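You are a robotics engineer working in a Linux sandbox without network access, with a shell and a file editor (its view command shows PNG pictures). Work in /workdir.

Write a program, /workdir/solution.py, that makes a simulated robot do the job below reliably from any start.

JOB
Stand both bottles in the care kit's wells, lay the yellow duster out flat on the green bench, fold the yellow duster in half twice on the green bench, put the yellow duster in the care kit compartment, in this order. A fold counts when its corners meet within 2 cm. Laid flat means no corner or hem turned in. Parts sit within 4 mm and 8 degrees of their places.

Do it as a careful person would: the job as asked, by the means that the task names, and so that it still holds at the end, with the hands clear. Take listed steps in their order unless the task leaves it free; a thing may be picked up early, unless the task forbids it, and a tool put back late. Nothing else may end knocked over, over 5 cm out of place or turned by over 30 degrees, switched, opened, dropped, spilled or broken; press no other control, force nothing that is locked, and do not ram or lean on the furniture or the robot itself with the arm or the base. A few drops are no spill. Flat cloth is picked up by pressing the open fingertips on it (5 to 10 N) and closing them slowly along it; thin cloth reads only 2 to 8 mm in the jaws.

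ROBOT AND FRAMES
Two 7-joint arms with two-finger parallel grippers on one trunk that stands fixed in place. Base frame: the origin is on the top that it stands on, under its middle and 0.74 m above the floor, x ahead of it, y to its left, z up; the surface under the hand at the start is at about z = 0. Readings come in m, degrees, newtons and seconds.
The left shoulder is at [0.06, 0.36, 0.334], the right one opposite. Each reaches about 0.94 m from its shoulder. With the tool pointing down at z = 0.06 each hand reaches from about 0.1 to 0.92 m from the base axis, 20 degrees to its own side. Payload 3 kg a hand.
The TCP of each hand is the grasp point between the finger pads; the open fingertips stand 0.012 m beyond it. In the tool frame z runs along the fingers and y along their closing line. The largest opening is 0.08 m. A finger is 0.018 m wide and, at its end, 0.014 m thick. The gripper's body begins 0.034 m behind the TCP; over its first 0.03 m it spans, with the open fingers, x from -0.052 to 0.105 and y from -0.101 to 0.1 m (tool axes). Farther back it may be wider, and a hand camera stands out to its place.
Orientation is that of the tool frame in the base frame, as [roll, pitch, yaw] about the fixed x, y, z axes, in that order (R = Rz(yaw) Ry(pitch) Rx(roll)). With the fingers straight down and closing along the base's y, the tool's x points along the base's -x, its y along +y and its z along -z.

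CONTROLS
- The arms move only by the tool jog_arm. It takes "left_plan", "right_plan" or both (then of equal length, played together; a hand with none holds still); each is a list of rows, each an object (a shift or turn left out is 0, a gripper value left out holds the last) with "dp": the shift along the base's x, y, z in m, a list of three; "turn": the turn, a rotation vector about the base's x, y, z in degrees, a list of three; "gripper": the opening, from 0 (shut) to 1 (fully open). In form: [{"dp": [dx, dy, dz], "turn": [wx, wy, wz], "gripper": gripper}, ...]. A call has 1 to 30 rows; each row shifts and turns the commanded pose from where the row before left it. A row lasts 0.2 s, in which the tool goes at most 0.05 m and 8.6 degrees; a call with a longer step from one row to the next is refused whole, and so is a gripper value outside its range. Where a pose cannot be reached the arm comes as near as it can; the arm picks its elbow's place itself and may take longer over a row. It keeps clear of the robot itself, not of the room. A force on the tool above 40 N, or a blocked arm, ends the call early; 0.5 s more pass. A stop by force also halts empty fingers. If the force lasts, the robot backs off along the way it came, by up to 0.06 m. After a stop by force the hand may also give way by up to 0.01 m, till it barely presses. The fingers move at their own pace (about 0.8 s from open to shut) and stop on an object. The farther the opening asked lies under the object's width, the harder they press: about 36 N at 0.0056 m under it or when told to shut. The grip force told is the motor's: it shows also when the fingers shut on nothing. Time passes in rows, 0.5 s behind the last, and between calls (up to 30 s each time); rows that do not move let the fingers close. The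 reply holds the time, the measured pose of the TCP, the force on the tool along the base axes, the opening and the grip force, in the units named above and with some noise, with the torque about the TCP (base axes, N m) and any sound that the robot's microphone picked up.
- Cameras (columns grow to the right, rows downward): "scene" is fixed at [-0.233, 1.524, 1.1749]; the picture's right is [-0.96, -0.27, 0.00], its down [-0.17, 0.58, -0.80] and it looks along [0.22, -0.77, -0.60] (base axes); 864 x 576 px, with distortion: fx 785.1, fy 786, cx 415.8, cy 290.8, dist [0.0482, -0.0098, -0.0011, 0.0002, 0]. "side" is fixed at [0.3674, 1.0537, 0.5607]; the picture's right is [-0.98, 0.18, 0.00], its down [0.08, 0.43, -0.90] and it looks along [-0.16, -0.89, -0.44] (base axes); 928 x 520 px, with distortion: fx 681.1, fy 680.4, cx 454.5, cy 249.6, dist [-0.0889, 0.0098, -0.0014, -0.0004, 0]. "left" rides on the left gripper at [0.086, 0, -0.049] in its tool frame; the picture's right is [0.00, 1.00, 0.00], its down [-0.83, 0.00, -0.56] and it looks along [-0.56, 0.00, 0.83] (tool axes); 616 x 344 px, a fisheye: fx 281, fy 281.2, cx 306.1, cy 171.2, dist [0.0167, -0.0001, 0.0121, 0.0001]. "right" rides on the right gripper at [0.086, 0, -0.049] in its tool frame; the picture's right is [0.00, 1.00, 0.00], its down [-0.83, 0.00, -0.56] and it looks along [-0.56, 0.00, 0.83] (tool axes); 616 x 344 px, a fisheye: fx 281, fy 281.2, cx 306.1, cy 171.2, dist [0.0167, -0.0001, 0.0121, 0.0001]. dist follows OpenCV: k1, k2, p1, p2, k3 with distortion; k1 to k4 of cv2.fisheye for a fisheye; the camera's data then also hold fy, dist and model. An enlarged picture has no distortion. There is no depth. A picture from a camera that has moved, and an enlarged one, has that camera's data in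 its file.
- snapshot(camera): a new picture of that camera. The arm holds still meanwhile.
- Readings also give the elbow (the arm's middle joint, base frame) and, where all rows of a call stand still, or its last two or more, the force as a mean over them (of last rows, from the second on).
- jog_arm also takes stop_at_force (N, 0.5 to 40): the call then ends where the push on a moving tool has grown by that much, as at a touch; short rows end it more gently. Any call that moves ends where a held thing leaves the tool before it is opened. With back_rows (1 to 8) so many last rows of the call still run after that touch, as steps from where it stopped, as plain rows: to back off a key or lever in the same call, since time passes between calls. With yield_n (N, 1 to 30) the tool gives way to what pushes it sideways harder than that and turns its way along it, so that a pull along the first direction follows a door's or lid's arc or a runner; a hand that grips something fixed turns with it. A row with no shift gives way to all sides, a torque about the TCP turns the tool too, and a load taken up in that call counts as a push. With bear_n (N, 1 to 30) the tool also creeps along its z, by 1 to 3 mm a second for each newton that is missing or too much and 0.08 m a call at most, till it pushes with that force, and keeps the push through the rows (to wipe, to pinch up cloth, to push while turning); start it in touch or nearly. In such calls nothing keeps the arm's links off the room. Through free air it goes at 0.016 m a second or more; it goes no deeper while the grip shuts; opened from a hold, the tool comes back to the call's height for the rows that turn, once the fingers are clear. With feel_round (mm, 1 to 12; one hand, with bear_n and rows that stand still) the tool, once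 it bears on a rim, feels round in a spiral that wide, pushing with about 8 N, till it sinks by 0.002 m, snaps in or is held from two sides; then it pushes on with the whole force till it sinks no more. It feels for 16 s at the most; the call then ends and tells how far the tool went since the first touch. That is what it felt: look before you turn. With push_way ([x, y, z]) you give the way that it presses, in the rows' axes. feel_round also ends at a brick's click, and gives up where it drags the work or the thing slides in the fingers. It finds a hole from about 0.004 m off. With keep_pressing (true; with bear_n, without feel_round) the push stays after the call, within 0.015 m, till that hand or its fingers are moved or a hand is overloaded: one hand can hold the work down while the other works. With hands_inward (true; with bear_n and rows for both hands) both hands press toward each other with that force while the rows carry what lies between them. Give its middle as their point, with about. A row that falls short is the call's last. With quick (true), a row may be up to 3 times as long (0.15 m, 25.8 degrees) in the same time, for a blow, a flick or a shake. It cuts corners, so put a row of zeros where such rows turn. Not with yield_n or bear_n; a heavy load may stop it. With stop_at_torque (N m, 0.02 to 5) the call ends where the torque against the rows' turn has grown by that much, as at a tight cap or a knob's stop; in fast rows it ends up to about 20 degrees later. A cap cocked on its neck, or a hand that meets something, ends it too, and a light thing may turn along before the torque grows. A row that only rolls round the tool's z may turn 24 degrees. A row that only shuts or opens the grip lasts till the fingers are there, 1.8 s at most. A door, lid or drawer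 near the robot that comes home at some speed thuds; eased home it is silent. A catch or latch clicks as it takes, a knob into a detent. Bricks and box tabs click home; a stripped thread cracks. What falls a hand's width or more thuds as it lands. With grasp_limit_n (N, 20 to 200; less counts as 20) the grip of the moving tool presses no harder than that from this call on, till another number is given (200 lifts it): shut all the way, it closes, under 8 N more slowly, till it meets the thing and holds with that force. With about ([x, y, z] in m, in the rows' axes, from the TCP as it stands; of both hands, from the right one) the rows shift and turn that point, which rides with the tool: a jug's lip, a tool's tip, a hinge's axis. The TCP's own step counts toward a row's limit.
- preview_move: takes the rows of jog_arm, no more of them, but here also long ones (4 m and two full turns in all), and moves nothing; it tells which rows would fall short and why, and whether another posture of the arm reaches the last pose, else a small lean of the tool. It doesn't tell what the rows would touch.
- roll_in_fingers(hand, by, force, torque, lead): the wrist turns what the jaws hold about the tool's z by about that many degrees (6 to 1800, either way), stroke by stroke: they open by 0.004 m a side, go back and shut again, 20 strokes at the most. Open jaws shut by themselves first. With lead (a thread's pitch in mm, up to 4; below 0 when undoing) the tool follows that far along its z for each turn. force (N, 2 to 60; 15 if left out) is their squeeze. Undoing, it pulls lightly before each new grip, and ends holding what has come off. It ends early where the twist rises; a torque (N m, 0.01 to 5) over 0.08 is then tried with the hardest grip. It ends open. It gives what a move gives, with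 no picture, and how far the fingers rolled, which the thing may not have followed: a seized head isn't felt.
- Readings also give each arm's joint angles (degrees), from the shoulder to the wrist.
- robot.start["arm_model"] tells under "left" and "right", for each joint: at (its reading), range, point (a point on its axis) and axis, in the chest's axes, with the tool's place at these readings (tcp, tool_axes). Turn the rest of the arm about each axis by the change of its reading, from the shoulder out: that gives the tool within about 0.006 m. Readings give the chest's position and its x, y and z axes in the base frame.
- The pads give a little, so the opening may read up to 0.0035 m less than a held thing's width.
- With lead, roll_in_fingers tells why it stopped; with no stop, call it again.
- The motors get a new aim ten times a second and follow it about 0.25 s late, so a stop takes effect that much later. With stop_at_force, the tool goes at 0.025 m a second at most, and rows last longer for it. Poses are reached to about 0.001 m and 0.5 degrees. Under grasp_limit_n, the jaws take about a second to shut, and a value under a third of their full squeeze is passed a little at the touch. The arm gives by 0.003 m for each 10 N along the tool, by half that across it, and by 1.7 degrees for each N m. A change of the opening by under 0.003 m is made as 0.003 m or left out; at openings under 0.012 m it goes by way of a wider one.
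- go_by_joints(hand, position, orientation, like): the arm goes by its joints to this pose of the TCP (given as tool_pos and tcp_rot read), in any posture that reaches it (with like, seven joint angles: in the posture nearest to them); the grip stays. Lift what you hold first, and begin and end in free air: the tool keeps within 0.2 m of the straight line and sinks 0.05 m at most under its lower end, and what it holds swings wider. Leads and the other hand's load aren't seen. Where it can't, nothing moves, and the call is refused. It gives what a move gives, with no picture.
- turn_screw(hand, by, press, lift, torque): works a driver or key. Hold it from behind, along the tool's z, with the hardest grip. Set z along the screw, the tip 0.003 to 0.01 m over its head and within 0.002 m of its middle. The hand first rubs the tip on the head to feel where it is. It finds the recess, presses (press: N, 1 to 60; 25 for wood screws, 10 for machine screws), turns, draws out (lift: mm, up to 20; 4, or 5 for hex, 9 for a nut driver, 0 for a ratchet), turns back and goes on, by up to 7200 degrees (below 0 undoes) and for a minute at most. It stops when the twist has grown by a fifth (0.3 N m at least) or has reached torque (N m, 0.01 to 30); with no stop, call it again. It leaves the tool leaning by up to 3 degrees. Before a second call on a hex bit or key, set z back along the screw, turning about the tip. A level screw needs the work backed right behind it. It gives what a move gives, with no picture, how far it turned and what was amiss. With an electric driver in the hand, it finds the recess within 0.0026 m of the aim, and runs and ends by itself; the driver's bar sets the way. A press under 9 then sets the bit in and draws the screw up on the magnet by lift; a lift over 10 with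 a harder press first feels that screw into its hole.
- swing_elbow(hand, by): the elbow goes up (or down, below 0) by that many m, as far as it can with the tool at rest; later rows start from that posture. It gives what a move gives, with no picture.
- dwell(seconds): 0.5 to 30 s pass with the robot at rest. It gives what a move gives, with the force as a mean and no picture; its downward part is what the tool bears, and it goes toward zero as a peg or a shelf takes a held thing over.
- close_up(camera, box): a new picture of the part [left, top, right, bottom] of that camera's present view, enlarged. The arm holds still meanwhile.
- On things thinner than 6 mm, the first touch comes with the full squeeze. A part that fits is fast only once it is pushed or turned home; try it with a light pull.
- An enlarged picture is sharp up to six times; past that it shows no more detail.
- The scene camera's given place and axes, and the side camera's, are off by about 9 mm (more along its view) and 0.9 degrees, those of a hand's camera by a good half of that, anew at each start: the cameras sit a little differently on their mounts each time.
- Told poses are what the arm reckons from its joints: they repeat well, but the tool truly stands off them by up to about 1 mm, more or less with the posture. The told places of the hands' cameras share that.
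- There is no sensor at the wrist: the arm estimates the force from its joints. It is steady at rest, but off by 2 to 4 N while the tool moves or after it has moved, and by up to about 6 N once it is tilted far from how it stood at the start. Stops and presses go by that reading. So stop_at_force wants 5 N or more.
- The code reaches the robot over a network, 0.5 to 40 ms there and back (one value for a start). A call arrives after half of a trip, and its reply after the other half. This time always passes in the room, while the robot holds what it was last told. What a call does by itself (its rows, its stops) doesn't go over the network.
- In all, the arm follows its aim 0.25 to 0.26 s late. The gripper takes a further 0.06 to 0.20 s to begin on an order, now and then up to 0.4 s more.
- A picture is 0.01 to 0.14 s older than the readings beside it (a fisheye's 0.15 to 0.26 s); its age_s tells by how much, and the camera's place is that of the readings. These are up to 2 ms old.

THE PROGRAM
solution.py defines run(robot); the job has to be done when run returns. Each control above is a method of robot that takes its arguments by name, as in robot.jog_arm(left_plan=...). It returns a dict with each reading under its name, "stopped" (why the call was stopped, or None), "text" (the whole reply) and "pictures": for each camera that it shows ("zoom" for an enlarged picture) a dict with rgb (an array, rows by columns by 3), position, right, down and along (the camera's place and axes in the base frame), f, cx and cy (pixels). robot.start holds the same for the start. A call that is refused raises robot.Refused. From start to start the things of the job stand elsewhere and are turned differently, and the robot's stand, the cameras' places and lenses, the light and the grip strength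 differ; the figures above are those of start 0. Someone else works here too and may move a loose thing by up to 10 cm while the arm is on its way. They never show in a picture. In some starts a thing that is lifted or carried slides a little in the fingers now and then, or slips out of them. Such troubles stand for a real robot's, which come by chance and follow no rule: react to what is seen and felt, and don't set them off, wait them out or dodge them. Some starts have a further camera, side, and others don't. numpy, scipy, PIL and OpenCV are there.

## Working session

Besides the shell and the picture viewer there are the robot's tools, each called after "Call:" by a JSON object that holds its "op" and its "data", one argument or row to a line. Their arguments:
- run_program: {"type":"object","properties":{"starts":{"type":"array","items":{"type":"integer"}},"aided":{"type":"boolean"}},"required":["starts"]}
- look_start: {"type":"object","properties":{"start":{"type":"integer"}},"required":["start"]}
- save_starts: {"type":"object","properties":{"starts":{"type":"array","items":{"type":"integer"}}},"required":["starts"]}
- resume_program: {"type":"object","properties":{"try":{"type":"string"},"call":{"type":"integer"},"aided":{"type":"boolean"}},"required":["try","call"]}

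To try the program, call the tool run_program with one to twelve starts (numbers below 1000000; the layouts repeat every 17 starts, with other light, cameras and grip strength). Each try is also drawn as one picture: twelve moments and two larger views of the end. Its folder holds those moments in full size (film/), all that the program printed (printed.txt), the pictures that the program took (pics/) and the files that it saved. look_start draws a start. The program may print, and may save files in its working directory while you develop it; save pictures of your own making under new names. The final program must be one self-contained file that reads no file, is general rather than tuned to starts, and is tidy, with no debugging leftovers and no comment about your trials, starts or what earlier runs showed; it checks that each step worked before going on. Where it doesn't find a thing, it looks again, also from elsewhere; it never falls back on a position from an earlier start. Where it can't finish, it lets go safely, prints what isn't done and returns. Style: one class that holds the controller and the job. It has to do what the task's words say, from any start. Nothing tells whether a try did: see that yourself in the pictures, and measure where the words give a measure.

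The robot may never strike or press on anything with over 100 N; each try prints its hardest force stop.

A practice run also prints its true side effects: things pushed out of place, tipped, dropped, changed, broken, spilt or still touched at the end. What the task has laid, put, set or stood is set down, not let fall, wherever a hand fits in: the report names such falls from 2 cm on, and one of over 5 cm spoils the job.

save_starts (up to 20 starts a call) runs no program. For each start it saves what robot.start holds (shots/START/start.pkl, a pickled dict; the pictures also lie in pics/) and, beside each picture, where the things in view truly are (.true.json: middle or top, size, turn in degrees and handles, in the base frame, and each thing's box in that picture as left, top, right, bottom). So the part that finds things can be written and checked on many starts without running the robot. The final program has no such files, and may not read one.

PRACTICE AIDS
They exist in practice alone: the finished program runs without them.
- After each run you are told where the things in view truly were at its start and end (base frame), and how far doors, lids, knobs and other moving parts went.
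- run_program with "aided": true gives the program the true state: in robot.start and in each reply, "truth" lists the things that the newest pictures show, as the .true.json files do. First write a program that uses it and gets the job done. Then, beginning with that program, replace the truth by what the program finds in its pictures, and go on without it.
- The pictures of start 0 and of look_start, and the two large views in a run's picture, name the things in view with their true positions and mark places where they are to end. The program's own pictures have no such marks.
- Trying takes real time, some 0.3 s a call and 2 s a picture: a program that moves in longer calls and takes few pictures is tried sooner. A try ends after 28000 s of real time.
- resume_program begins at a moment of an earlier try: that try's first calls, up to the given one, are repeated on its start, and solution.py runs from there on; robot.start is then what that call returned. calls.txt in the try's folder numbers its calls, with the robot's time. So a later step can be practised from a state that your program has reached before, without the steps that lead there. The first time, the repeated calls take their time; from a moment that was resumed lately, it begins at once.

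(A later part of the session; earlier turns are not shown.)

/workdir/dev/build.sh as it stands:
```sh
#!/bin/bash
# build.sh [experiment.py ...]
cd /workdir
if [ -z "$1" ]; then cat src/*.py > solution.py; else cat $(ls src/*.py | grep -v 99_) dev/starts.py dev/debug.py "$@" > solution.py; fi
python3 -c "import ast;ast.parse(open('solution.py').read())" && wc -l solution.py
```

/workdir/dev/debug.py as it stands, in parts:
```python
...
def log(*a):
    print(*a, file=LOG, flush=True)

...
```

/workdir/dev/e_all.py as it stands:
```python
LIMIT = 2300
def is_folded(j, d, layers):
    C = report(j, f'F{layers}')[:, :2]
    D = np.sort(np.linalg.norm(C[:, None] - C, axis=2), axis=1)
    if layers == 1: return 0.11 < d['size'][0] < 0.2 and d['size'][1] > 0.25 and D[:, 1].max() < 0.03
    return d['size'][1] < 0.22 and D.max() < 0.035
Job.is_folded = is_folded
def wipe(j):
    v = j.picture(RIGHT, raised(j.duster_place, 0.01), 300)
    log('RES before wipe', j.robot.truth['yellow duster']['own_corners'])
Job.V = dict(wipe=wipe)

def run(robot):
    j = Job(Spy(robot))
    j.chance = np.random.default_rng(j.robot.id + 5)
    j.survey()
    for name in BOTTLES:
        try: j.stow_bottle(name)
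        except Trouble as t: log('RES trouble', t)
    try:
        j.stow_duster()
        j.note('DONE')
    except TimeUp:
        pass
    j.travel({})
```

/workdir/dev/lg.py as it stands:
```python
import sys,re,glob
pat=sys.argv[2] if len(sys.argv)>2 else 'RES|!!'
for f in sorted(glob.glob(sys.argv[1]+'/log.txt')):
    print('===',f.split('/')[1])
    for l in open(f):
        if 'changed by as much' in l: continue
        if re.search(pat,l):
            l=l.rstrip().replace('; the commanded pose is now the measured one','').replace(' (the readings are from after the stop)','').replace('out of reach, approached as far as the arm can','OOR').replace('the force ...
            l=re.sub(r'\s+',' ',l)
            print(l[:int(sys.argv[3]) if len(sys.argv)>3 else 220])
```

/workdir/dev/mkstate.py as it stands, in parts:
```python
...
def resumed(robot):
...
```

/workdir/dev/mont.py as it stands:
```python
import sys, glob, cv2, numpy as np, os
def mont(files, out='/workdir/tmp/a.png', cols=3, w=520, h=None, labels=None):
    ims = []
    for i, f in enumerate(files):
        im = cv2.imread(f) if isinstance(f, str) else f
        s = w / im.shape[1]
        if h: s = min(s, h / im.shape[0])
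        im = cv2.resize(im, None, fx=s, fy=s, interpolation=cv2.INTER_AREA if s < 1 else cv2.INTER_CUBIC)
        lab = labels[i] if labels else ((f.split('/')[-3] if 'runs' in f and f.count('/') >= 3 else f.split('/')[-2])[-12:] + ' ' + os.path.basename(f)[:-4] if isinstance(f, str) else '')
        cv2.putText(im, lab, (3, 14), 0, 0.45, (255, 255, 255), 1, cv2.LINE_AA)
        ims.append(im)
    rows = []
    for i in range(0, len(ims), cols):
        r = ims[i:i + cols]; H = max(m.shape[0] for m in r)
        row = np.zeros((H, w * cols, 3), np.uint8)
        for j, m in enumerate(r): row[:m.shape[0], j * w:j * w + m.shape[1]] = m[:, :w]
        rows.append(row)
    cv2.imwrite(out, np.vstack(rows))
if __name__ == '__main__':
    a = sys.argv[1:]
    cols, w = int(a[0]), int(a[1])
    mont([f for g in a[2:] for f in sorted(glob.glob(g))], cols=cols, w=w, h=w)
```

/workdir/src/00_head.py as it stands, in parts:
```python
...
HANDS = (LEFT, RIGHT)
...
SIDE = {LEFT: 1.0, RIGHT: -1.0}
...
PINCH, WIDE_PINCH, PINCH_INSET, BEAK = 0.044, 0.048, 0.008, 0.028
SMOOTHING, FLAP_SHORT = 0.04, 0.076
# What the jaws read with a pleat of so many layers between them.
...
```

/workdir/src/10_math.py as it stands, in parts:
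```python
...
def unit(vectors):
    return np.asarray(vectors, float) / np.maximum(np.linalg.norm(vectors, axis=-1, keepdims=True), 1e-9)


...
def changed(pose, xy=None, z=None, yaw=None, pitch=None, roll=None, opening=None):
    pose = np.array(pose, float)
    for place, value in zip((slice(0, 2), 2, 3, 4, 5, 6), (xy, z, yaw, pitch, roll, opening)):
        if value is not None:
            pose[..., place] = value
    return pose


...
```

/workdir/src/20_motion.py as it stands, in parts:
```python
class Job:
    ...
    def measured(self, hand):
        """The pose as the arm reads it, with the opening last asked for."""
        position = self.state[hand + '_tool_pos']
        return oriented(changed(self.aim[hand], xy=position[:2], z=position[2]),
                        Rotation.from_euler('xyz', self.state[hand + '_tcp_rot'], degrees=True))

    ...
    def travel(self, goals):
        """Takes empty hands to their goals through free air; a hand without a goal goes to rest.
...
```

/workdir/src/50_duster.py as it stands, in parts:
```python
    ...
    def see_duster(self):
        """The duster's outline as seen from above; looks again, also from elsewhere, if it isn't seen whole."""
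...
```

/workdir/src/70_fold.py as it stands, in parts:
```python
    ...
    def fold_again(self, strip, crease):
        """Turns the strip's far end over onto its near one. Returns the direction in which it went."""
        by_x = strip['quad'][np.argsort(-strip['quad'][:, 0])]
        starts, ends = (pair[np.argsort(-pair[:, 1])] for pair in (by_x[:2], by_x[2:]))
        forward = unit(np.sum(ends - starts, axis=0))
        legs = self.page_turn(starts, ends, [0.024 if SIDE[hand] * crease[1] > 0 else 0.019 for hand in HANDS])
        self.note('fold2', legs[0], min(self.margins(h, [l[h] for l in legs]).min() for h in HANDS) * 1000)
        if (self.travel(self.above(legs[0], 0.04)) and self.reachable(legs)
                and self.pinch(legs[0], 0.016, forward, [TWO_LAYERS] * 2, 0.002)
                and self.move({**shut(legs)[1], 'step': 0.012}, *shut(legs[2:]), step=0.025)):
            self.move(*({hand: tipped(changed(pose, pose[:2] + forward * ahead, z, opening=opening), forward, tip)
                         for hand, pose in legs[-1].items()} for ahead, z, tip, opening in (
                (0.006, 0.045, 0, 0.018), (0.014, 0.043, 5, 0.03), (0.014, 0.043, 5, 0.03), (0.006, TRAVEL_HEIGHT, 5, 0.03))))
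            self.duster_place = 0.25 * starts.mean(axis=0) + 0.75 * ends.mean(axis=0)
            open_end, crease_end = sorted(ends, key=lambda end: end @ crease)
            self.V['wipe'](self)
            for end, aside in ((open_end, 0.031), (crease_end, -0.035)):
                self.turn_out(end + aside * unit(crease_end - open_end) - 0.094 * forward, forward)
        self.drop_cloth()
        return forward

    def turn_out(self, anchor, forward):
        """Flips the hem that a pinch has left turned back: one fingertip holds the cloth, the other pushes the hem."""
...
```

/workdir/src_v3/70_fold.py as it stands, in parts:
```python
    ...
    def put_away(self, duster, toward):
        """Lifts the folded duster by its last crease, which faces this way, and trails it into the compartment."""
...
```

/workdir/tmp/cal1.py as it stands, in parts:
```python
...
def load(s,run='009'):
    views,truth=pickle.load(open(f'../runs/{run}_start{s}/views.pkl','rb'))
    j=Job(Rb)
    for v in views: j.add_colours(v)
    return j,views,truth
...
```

View /workdir/tmp/a.png

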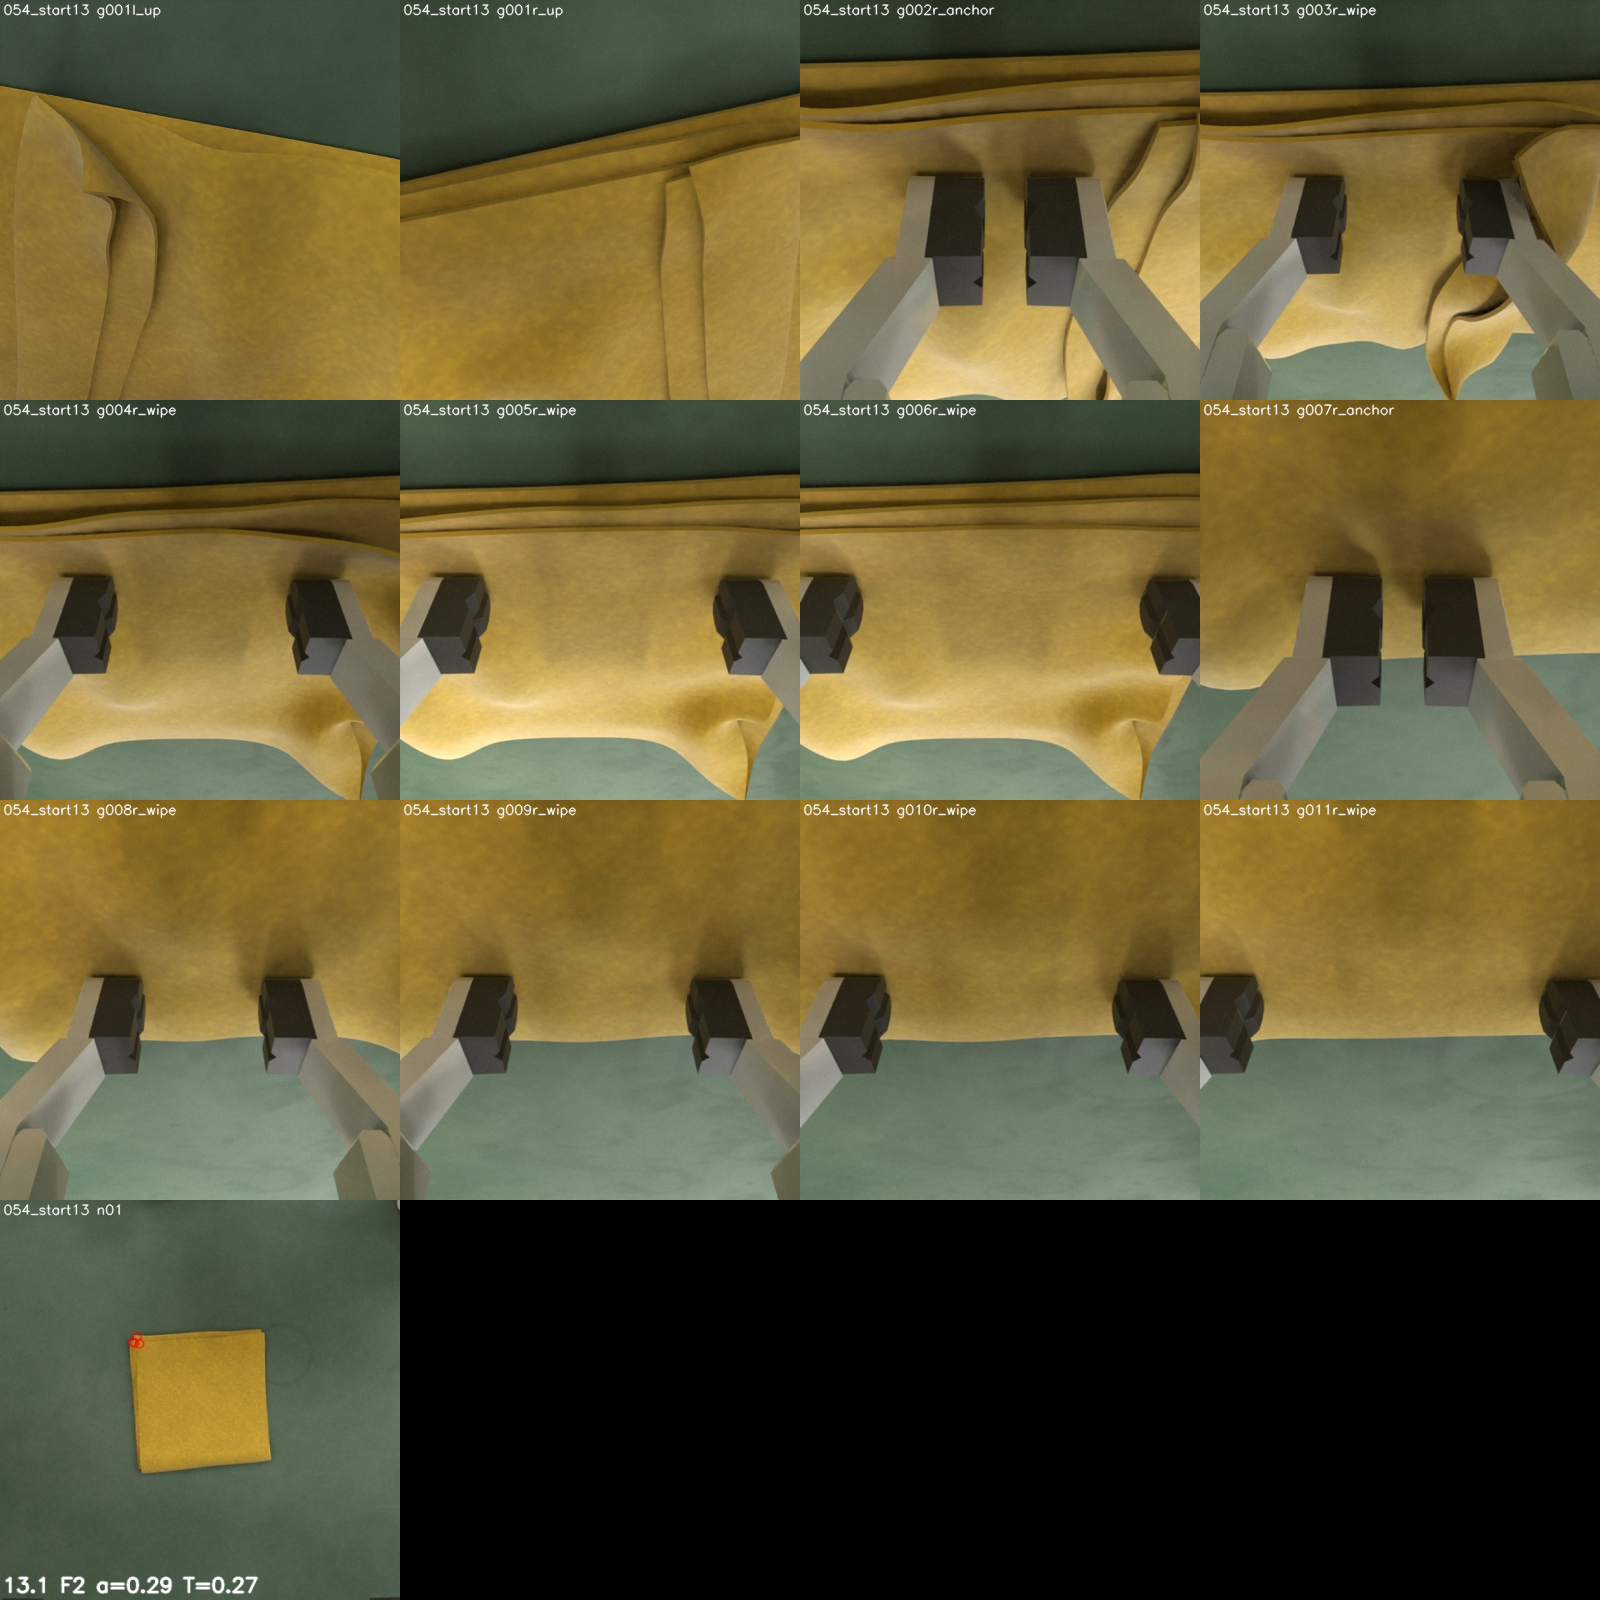

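```bash
cd /workdir; grep "RES" runs/054_start13/log.txt | cut -c1-220; grep "touch" runs/054_start13/log.txt
```

```text
RES variant {'w': 0.048, 'inset': 0.008, 'roll': 0}
RES corners [[ 0.56  -0.038  0.001]
RES side up [[-11, -9, 8], [-73, -17, 1], [-74, -19, 4], [-16, -13, 9]] 64 [ 0.311 -0.029  0.1  ] [0.0306, 0.0301] 63
RES side anchor [[-26, -25, 9], [-88, -33, 1], [-89, -35, 4], [-31, -29, 10]] 64 [ 0.326 -0.013  0.017] [0.08, 0.0083] 80
RES force [([-0.1, 0.8, 0.0], [-0.18, 0.1, 0.05]), ([3.1, -2.4, 7.3], [0.12, -0.04, 0.0])]
RES side wipe [[-24, -24, 13], [-76, -34, 1], [-77, -37, 4], [-23, -27, 14]] 56 [ 0.314 -0.013  0.017] [0.08, 0.0315] 91
RES force [([-0.1, 0.7, 0.0], [-0.18, 0.1, 0.04]), ([2.6, -0.3, 4.4], [-0.08, 0.02, -0.04])]
RES side wipe [[-65, -20, 22], [-67, -37, 1], [-69, -39, 5], [-75, -34, 4]] 27 [ 0.307 -0.013  0.016] [0.08, 0.0483] 103
RES force [([0.0, 0.7, -0.1], [-0.17, 0.1, 0.03]), ([0.7, -0.2, 7.4], [-0.09, -0.11, -0.03])]
RES side wipe [[-60, -27, 8], [-60, -38, 1], [-60, -40, 6], [-67, -35, 6]] 13 [ 0.298 -0.013  0.017] [0.08, 0.0642] 114
RES force [([-0.1, 0.9, 0.1], [-0.19, 0.1, 0.04]), ([1.6, -2.1, 6.9], [0.23, -0.08, 0.02])]
RES side wipe [[-58, -28, 7], [-57, -38, 1], [-58, -40, 6], [-65, -35, 6]] 12 [ 0.291 -0.013  0.017] [0.08, 0.0798] 128
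RES side anchor [[-93, -124, 7], [-93, -131, 1], [-94, -133, 6], [-101, -128, 6]] 10 [0.326 0.08  0.016] [0.08, 0.0085] 155
RES force [([-0.1, 0.9, 0.1], [-0.15, 0.05, 0.02]), ([1.8, -2.1, 2.6], [0.23, 0.01, -0.03])]
RES side wipe [[-78, -126, 7], [-79, -132, 1], [-80, -134, 6], [-87, -128, 5]] 10 [0.314 0.08  0.016] [0.08, 0.0324] 168
RES force [([0.1, 1.0, 0.2], [-0.15, 0.06, 0.01]), ([1.8, -2.0, 4.8], [0.11, -0.04, -0.02])]
RES side wipe [[-71, -125, 7], [-71, -131, 1], [-72, -134, 5], [-79, -129, 5]] 9 [0.307 0.079 0.016] [0.08, 0.0483] 180
RES force [([-0.1, 1.0, 0.1], [-0.14, 0.03, 0.02]), ([2.2, -1.4, 4.6], [0.16, -0.03, 0.0])]
RES side wipe [[-64, -125, 7], [-64, -131, 1], [-66, -134, 6], [-72, -128, 5]] 9 [0.298 0.079 0.016] [0.08, 0.0637] 191
RES force [([0.0, 0.9, 0.1], [-0.14, 0.06, 0.02]), ([1.2, -1.4, 4.2], [0.09, 0.09, -0.04])]
RES side wipe [[-62, -126, 7], [-63, -132, 1], [-64, -134, 6], [-71, -128, 5]] 10 [0.291 0.08  0.016] [0.08, 0.0794] 201
RES RESULT F2  d01 d23 d12 d30 d02 d13 [ 9.  9.  5. 10.  8.  9.] [0.164 0.166] 0.95
RES note 1 F2 0 0.286 0.27 call 64 rt 212
touch {'left': np.float64(0.0032), 'right': np.float64(0.0036)}
touch {'right': np.float64(0.0051)}
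touch {'right': np.float64(0.0044)}
```

```bash
cd /workdir; cat dev/mkstate.py; python3 dev/mkstate.py runs/063_start13/n05.pkl; cp dev/state.py dev/state_flap.py; python3 - <<'E'
import pickle, numpy as np, sys
np.set_printoptions(precision=3, suppress=True)
S=pickle.load(open('runs/063_start13/n05.pkl','rb')); print(S['truth'], S['aim'], S['call'])
E
tail -c 1500 dev/state_flap.py | cut -c1-200
```

```text
# mkstate.py runs/013_start13/n09.pkl -> dev/state.py
import sys,pickle,zlib,base64,numpy as np
f=sys.argv[1]; d=pickle.load(open(f,'rb')); sid=int(f.split('start')[1].split('/')[0])
st=pickle.load(open(f'/workdir/shots/{sid}/start.pkl','rb'))
cams={h:{k:(v if k!='rgb' else v.shape) for k,v in st['pictures'][h].items()} for h in ('left','right')}
S=dict(kit=d['kit'],bottles=d['bottles'],walls=d['walls'],free=np.packbits(d['room']>0),err=d['err'],bench=d['bench'],aim=d['aim'],cams=cams,id=sid,truth=d['truth'])
b=base64.b64encode(zlib.compress(pickle.dumps(S))).decode()
open('/workdir/dev/state.py','w').write(f'''
def resumed(robot):
    import zlib, base64
    S = pickle.loads(zlib.decompress(base64.b64decode("{b}")))
    spy = Spy(robot); spy.id = S['id']
    spy.start = dict(robot.start, pictures={{h: dict(c, rgb=np.zeros(c['rgb'], np.uint8)) for h, c in S['cams'].items()}})
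    spy.start['arm_model'] = {st['arm_model']!r}
    j = Job(spy)
    j.kit, j.bottles, j.walls, j.camera_error, j.bench_colour, j.aim = S['kit'], S['bottles'], S['walls'], S['err'], S['bench'], S['aim']
    j.free = np.unpackbits(S['free'])[:450 * 800].reshape(450, 800)
    j.free = cv2.morphologyEx(j.free, cv2.MORPH_CLOSE, disc(14))
    j.room = cv2.distanceTransform(j.free.astype(np.uint8), cv2.DIST_L2, 5) * MAP_CELL
    j.duster_place = np.mean(S['truth']['own_corners'], axis=0)[:2]
    return j
''')
print('call',d['call'],len(b))
call 60 3388
{'name': 'yellow duster', 'centre': [0.427, 0.031, 0.002], 'corners': [[0.265, -0.036, 0.003], [0.582, -0.051, 0.001], [0.587, 0.103, 0.014], [0.272, 0.118, 0.012]], 'top_z': 0.015, 'own_corners': [[0.585, -0.047, 0.001], [0.267, -0.033, 0.001], [0.265, -0.036, 0.003], [0.582, -0.051, 0.001]], 'lies_open': 0.51} {'left': array([ 0.47 ,  0.03 ,  0.378,  0.   , 26.   ,  0.   ,  0.08 ]), 'right': array([ 0.5 , -0.37,  0.3 ,  0.  , 10.  ,  0.  ,  0.08])} 60
-0.9495], [0.4572, 0.8889, -0.0291], [-0.7732, 0.4135, 0.4809], [0.4716, 0.8818, 0.0], [0.0005, -0.0002, 1.0]], 'slides': [False, False, False, False, False, False, False], 'tcp': [0.6318, 0.0696, -0.
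    j = Job(spy)
    j.kit, j.bottles, j.walls, j.camera_error, j.bench_colour, j.aim = S['kit'], S['bottles'], S['walls'], S['err'], S['bench'], S['aim']
    j.free = np.unpackbits(S['free'])[:450 * 800].reshape(450, 800)
    j.free = cv2.morphologyEx(j.free, cv2.MORPH_CLOSE, disc(14))
    j.room = cv2.distanceTransform(j.free.astype(np.uint8), cv2.DIST_L2, 5) * MAP_CELL
    j.duster_place = np.mean(S['truth']['own_corners'], axis=0)[:2]
    return j
```

```bash
cd /workdir; sed -i 's/- 0.094 \* forward, forward)/- 0.11 * forward, forward)/' src/70_fold.py
cat > dev/e_tmp.py <<'E'
def run(robot):
    j = resumed(robot)
    for h in HANDS:
        j.aim[h] = changed(j.aim[h], yaw=-90 * SIDE[h], opening=0.03)
        j.aim[h] = j.measured(h)
    j.duster_place = np.array([0.35, 0.04])
    forward, crease = unit(np.array([-0.318, 0.015])), np.array([0, 1.0])
    open_end, crease_end = np.array([0.2645, -0.038]), np.array([0.271, 0.12])
    for end, aside in ((open_end, 0.031), (crease_end, -0.035)):
        j.turn_out(end + aside * unit(crease_end - open_end) - 0.11 * forward, forward)
    packet = j.see_duster()
    if j.is_folded(packet, 2):
        log('RES put', j.put_away(packet, crease - forward))
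    j.travel({})
E
dev/build.sh dev/state_flap.py dev/e_all.py dev/e_tmp.py
```

```text
1793 solution.py
```

Call:
{"op": "resume_program", "data": {
  "try": "063_start13",
  "call": 248,
  "aided": true
}}

```text
start 13: the program ran to its end; ended at 563 s after 57 calls; force stops 0; side effects: none; picture: runs/064_start13/film.png
truly, at the start (base frame, m): wooden care kit middle [0.302, -0.543, 0.015], turned -167.0 degrees; white polish bottle middle [0.425, -0.246, 0.057], turned 151.0 degrees; yellow oil bottle middle [0.258, -0.317, 0.049], turned -66.0 degrees; yellow duster middle [0.426, 0.201, 0.023], its own corners [[0.376, 0.192, 0.001], [0.466, 0.11, 0.001], [0.397, 0.157, 0.022], [0.382, 0.324, 0.001]], 18% lying open; green bench top [0.338, -0.09, 0.0], turned 90.0 degrees; care kit compartment top [0.333, -0.536, 0.005], turned -167.0 degrees; hand brush middle [0.67, -0.11, 0.039], turned -86.0 degrees; small enamel tin middle [0.675, 0.3, 0.036], turned -120.0 degrees; wood stain tin middle [0.66, 0.41, 0.059], turned -80.0 degrees
truly, at the end (base frame, m): wooden care kit middle [0.304, -0.544, 0.015], turned -167.0 degrees; white polish bottle middle [0.217, -0.612, 0.062], turned 151.0 degrees; yellow oil bottle middle [0.196, -0.52, 0.054], turned -76.0 degrees; yellow duster middle [0.328, -0.532, 0.009], its own corners [[0.393, -0.447, 0.011], [0.378, -0.445, 0.006], [0.378, -0.447, 0.008], [0.393, -0.444, 0.007]], 25% lying open; green bench top [0.338, -0.09, 0.0], turned 90.0 degrees; care kit compartment top [0.335, -0.537, 0.005], turned -167.0 degrees; wood stain tin middle [0.66, 0.41, 0.059], turned -80.0 degrees; small enamel tin middle [0.675, 0.3, 0.036], turned -120.0 degrees; hand brush middle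 [0.67, -0.11, 0.039], turned -86.0 degrees
```

```bash
cd /workdir; python3 dev/lg.py 'runs/064_start*' 'RES|!!|option|flat\?|touch' 230 | grep -v "changed by as much"; rm -f tmp/a.png; python3 dev/mont.py 4 400 'runs/064_start13/[gn]*.jpg'
```

```text
=== 064_start13
touch {'right': np.float64(0.0045)}
touch {'right': np.float64(0.0062)}
RES RESULT F2 d01 d23 d12 d30 d02 d13 [15. 16. 4. 7. 15. 17.] [0.163 0.164] 0.96
RES note 1 F2 0 0.284 0.27 call 19 rt 63
RES overhang 0.458 0.547
RES kit again [ 0.001 -0.006 -0.816] (([ 0.304, -0.545, -167.015]), np.float32(0.35806227))
RES entry -135 4.0 0.7 [('right', [[58.0, 20.0, 0.0], [58.0, 20.0, 0.0], [58.0, 32.0, 0.0]], ([ 0.45 , -0.359]))]
RES note 2 slide 7 0.284 0.27 call 22 rt 69
touch {'right': np.float64(0.0045)}
RES RESULT F2 d01 d23 d12 d30 d02 d13 [16. 16. 4. 6. 15. 17.] [0.162 0.165] 0.95
RES note 3 F2 0 0.284 0.27 call 34 rt 110
RES overhang 0.118 0.202
RES note 4 drag 3.3 0.284 0.27 call 34 rt 110
touch {'right': np.float64(0.0008)}
RES pinch 0 {'right': (0.0037, 45.3, ([ 0.453, -0.365, 58.897, 20. , 0.078]))}
RES RESULT F2 d01 d23 d12 d30 d02 d13 [16. 15. 2. 4. 15. 15.] [0.163 0.165] 0.93
RES note 5 F2 0 0.278 0.25 call 46 rt 189
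RES overhang -0.082 -0.0
RES note 6 slide 3 0.278 0.25 call 46 rt 189
touch {'right': np.float64(0.0045)}
RES RESULT F2 d01 d23 d12 d30 d02 d13 [16. 15. 3. 5. 15. 15.] [0.163 0.165] 0.95
RES note 7 F2 0 0.283 0.25 call 56 rt 212
RES overhang -0.097 -0.014
RES put True
```

View /workdir/tmp/a.png

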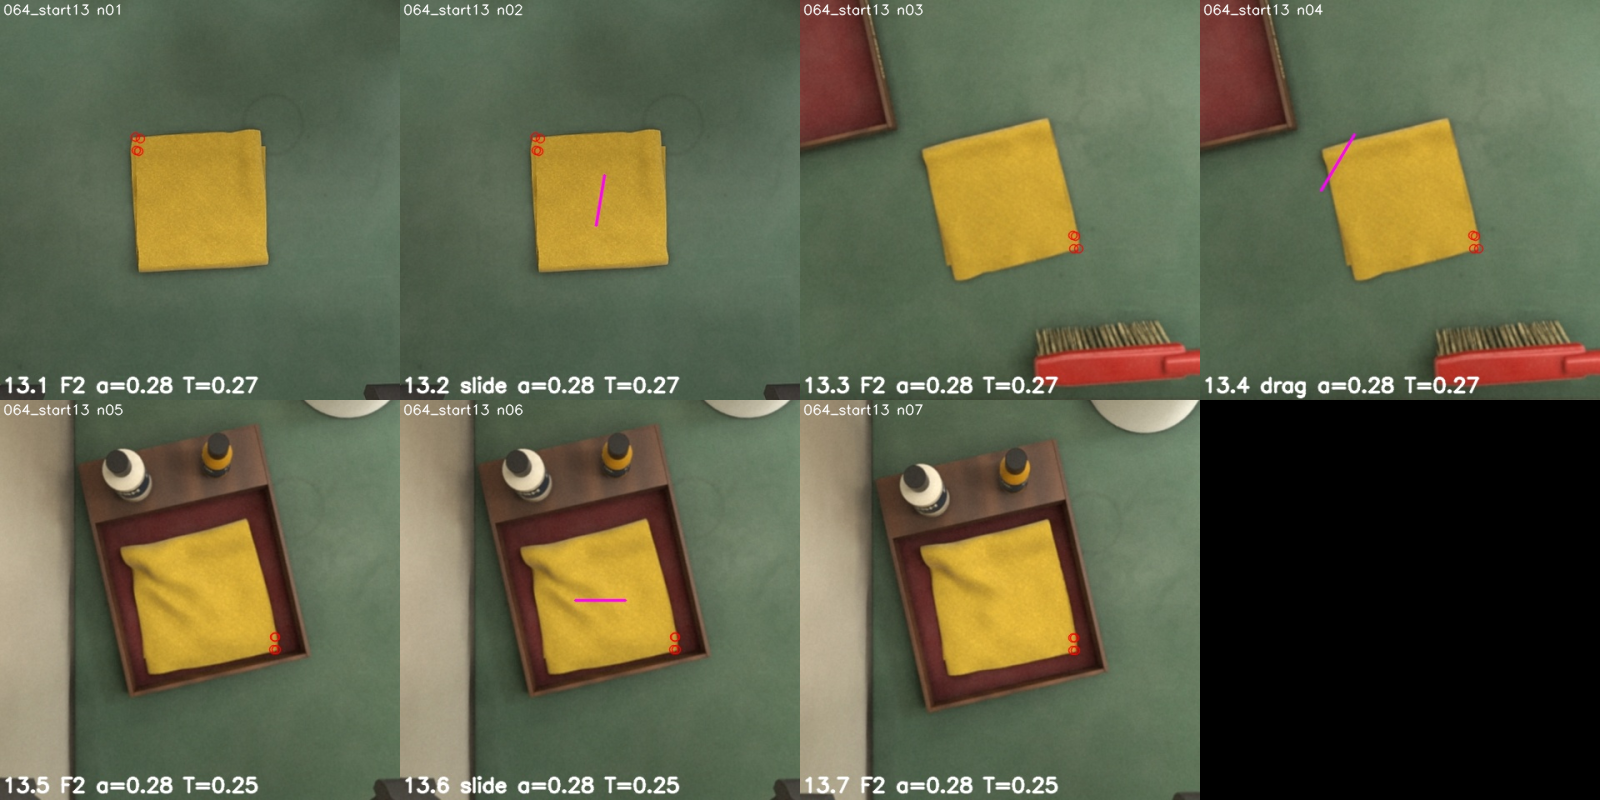

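```bash
cd /workdir; sed -i 's/SMOOTHING, FLAP_SHORT = 0.04, 0.076/FLAP_SHORT = 0.084/' src/00_head.py; sed -i 's/- 0.11 \* forward, forward)/- (FLAP_SHORT + 0.034) * forward, forward)/' src/70_fold.py; grep -n SMOOTHING src/*; dev/build.sh dev/e_all.py
```

```text
1765 solution.py
```

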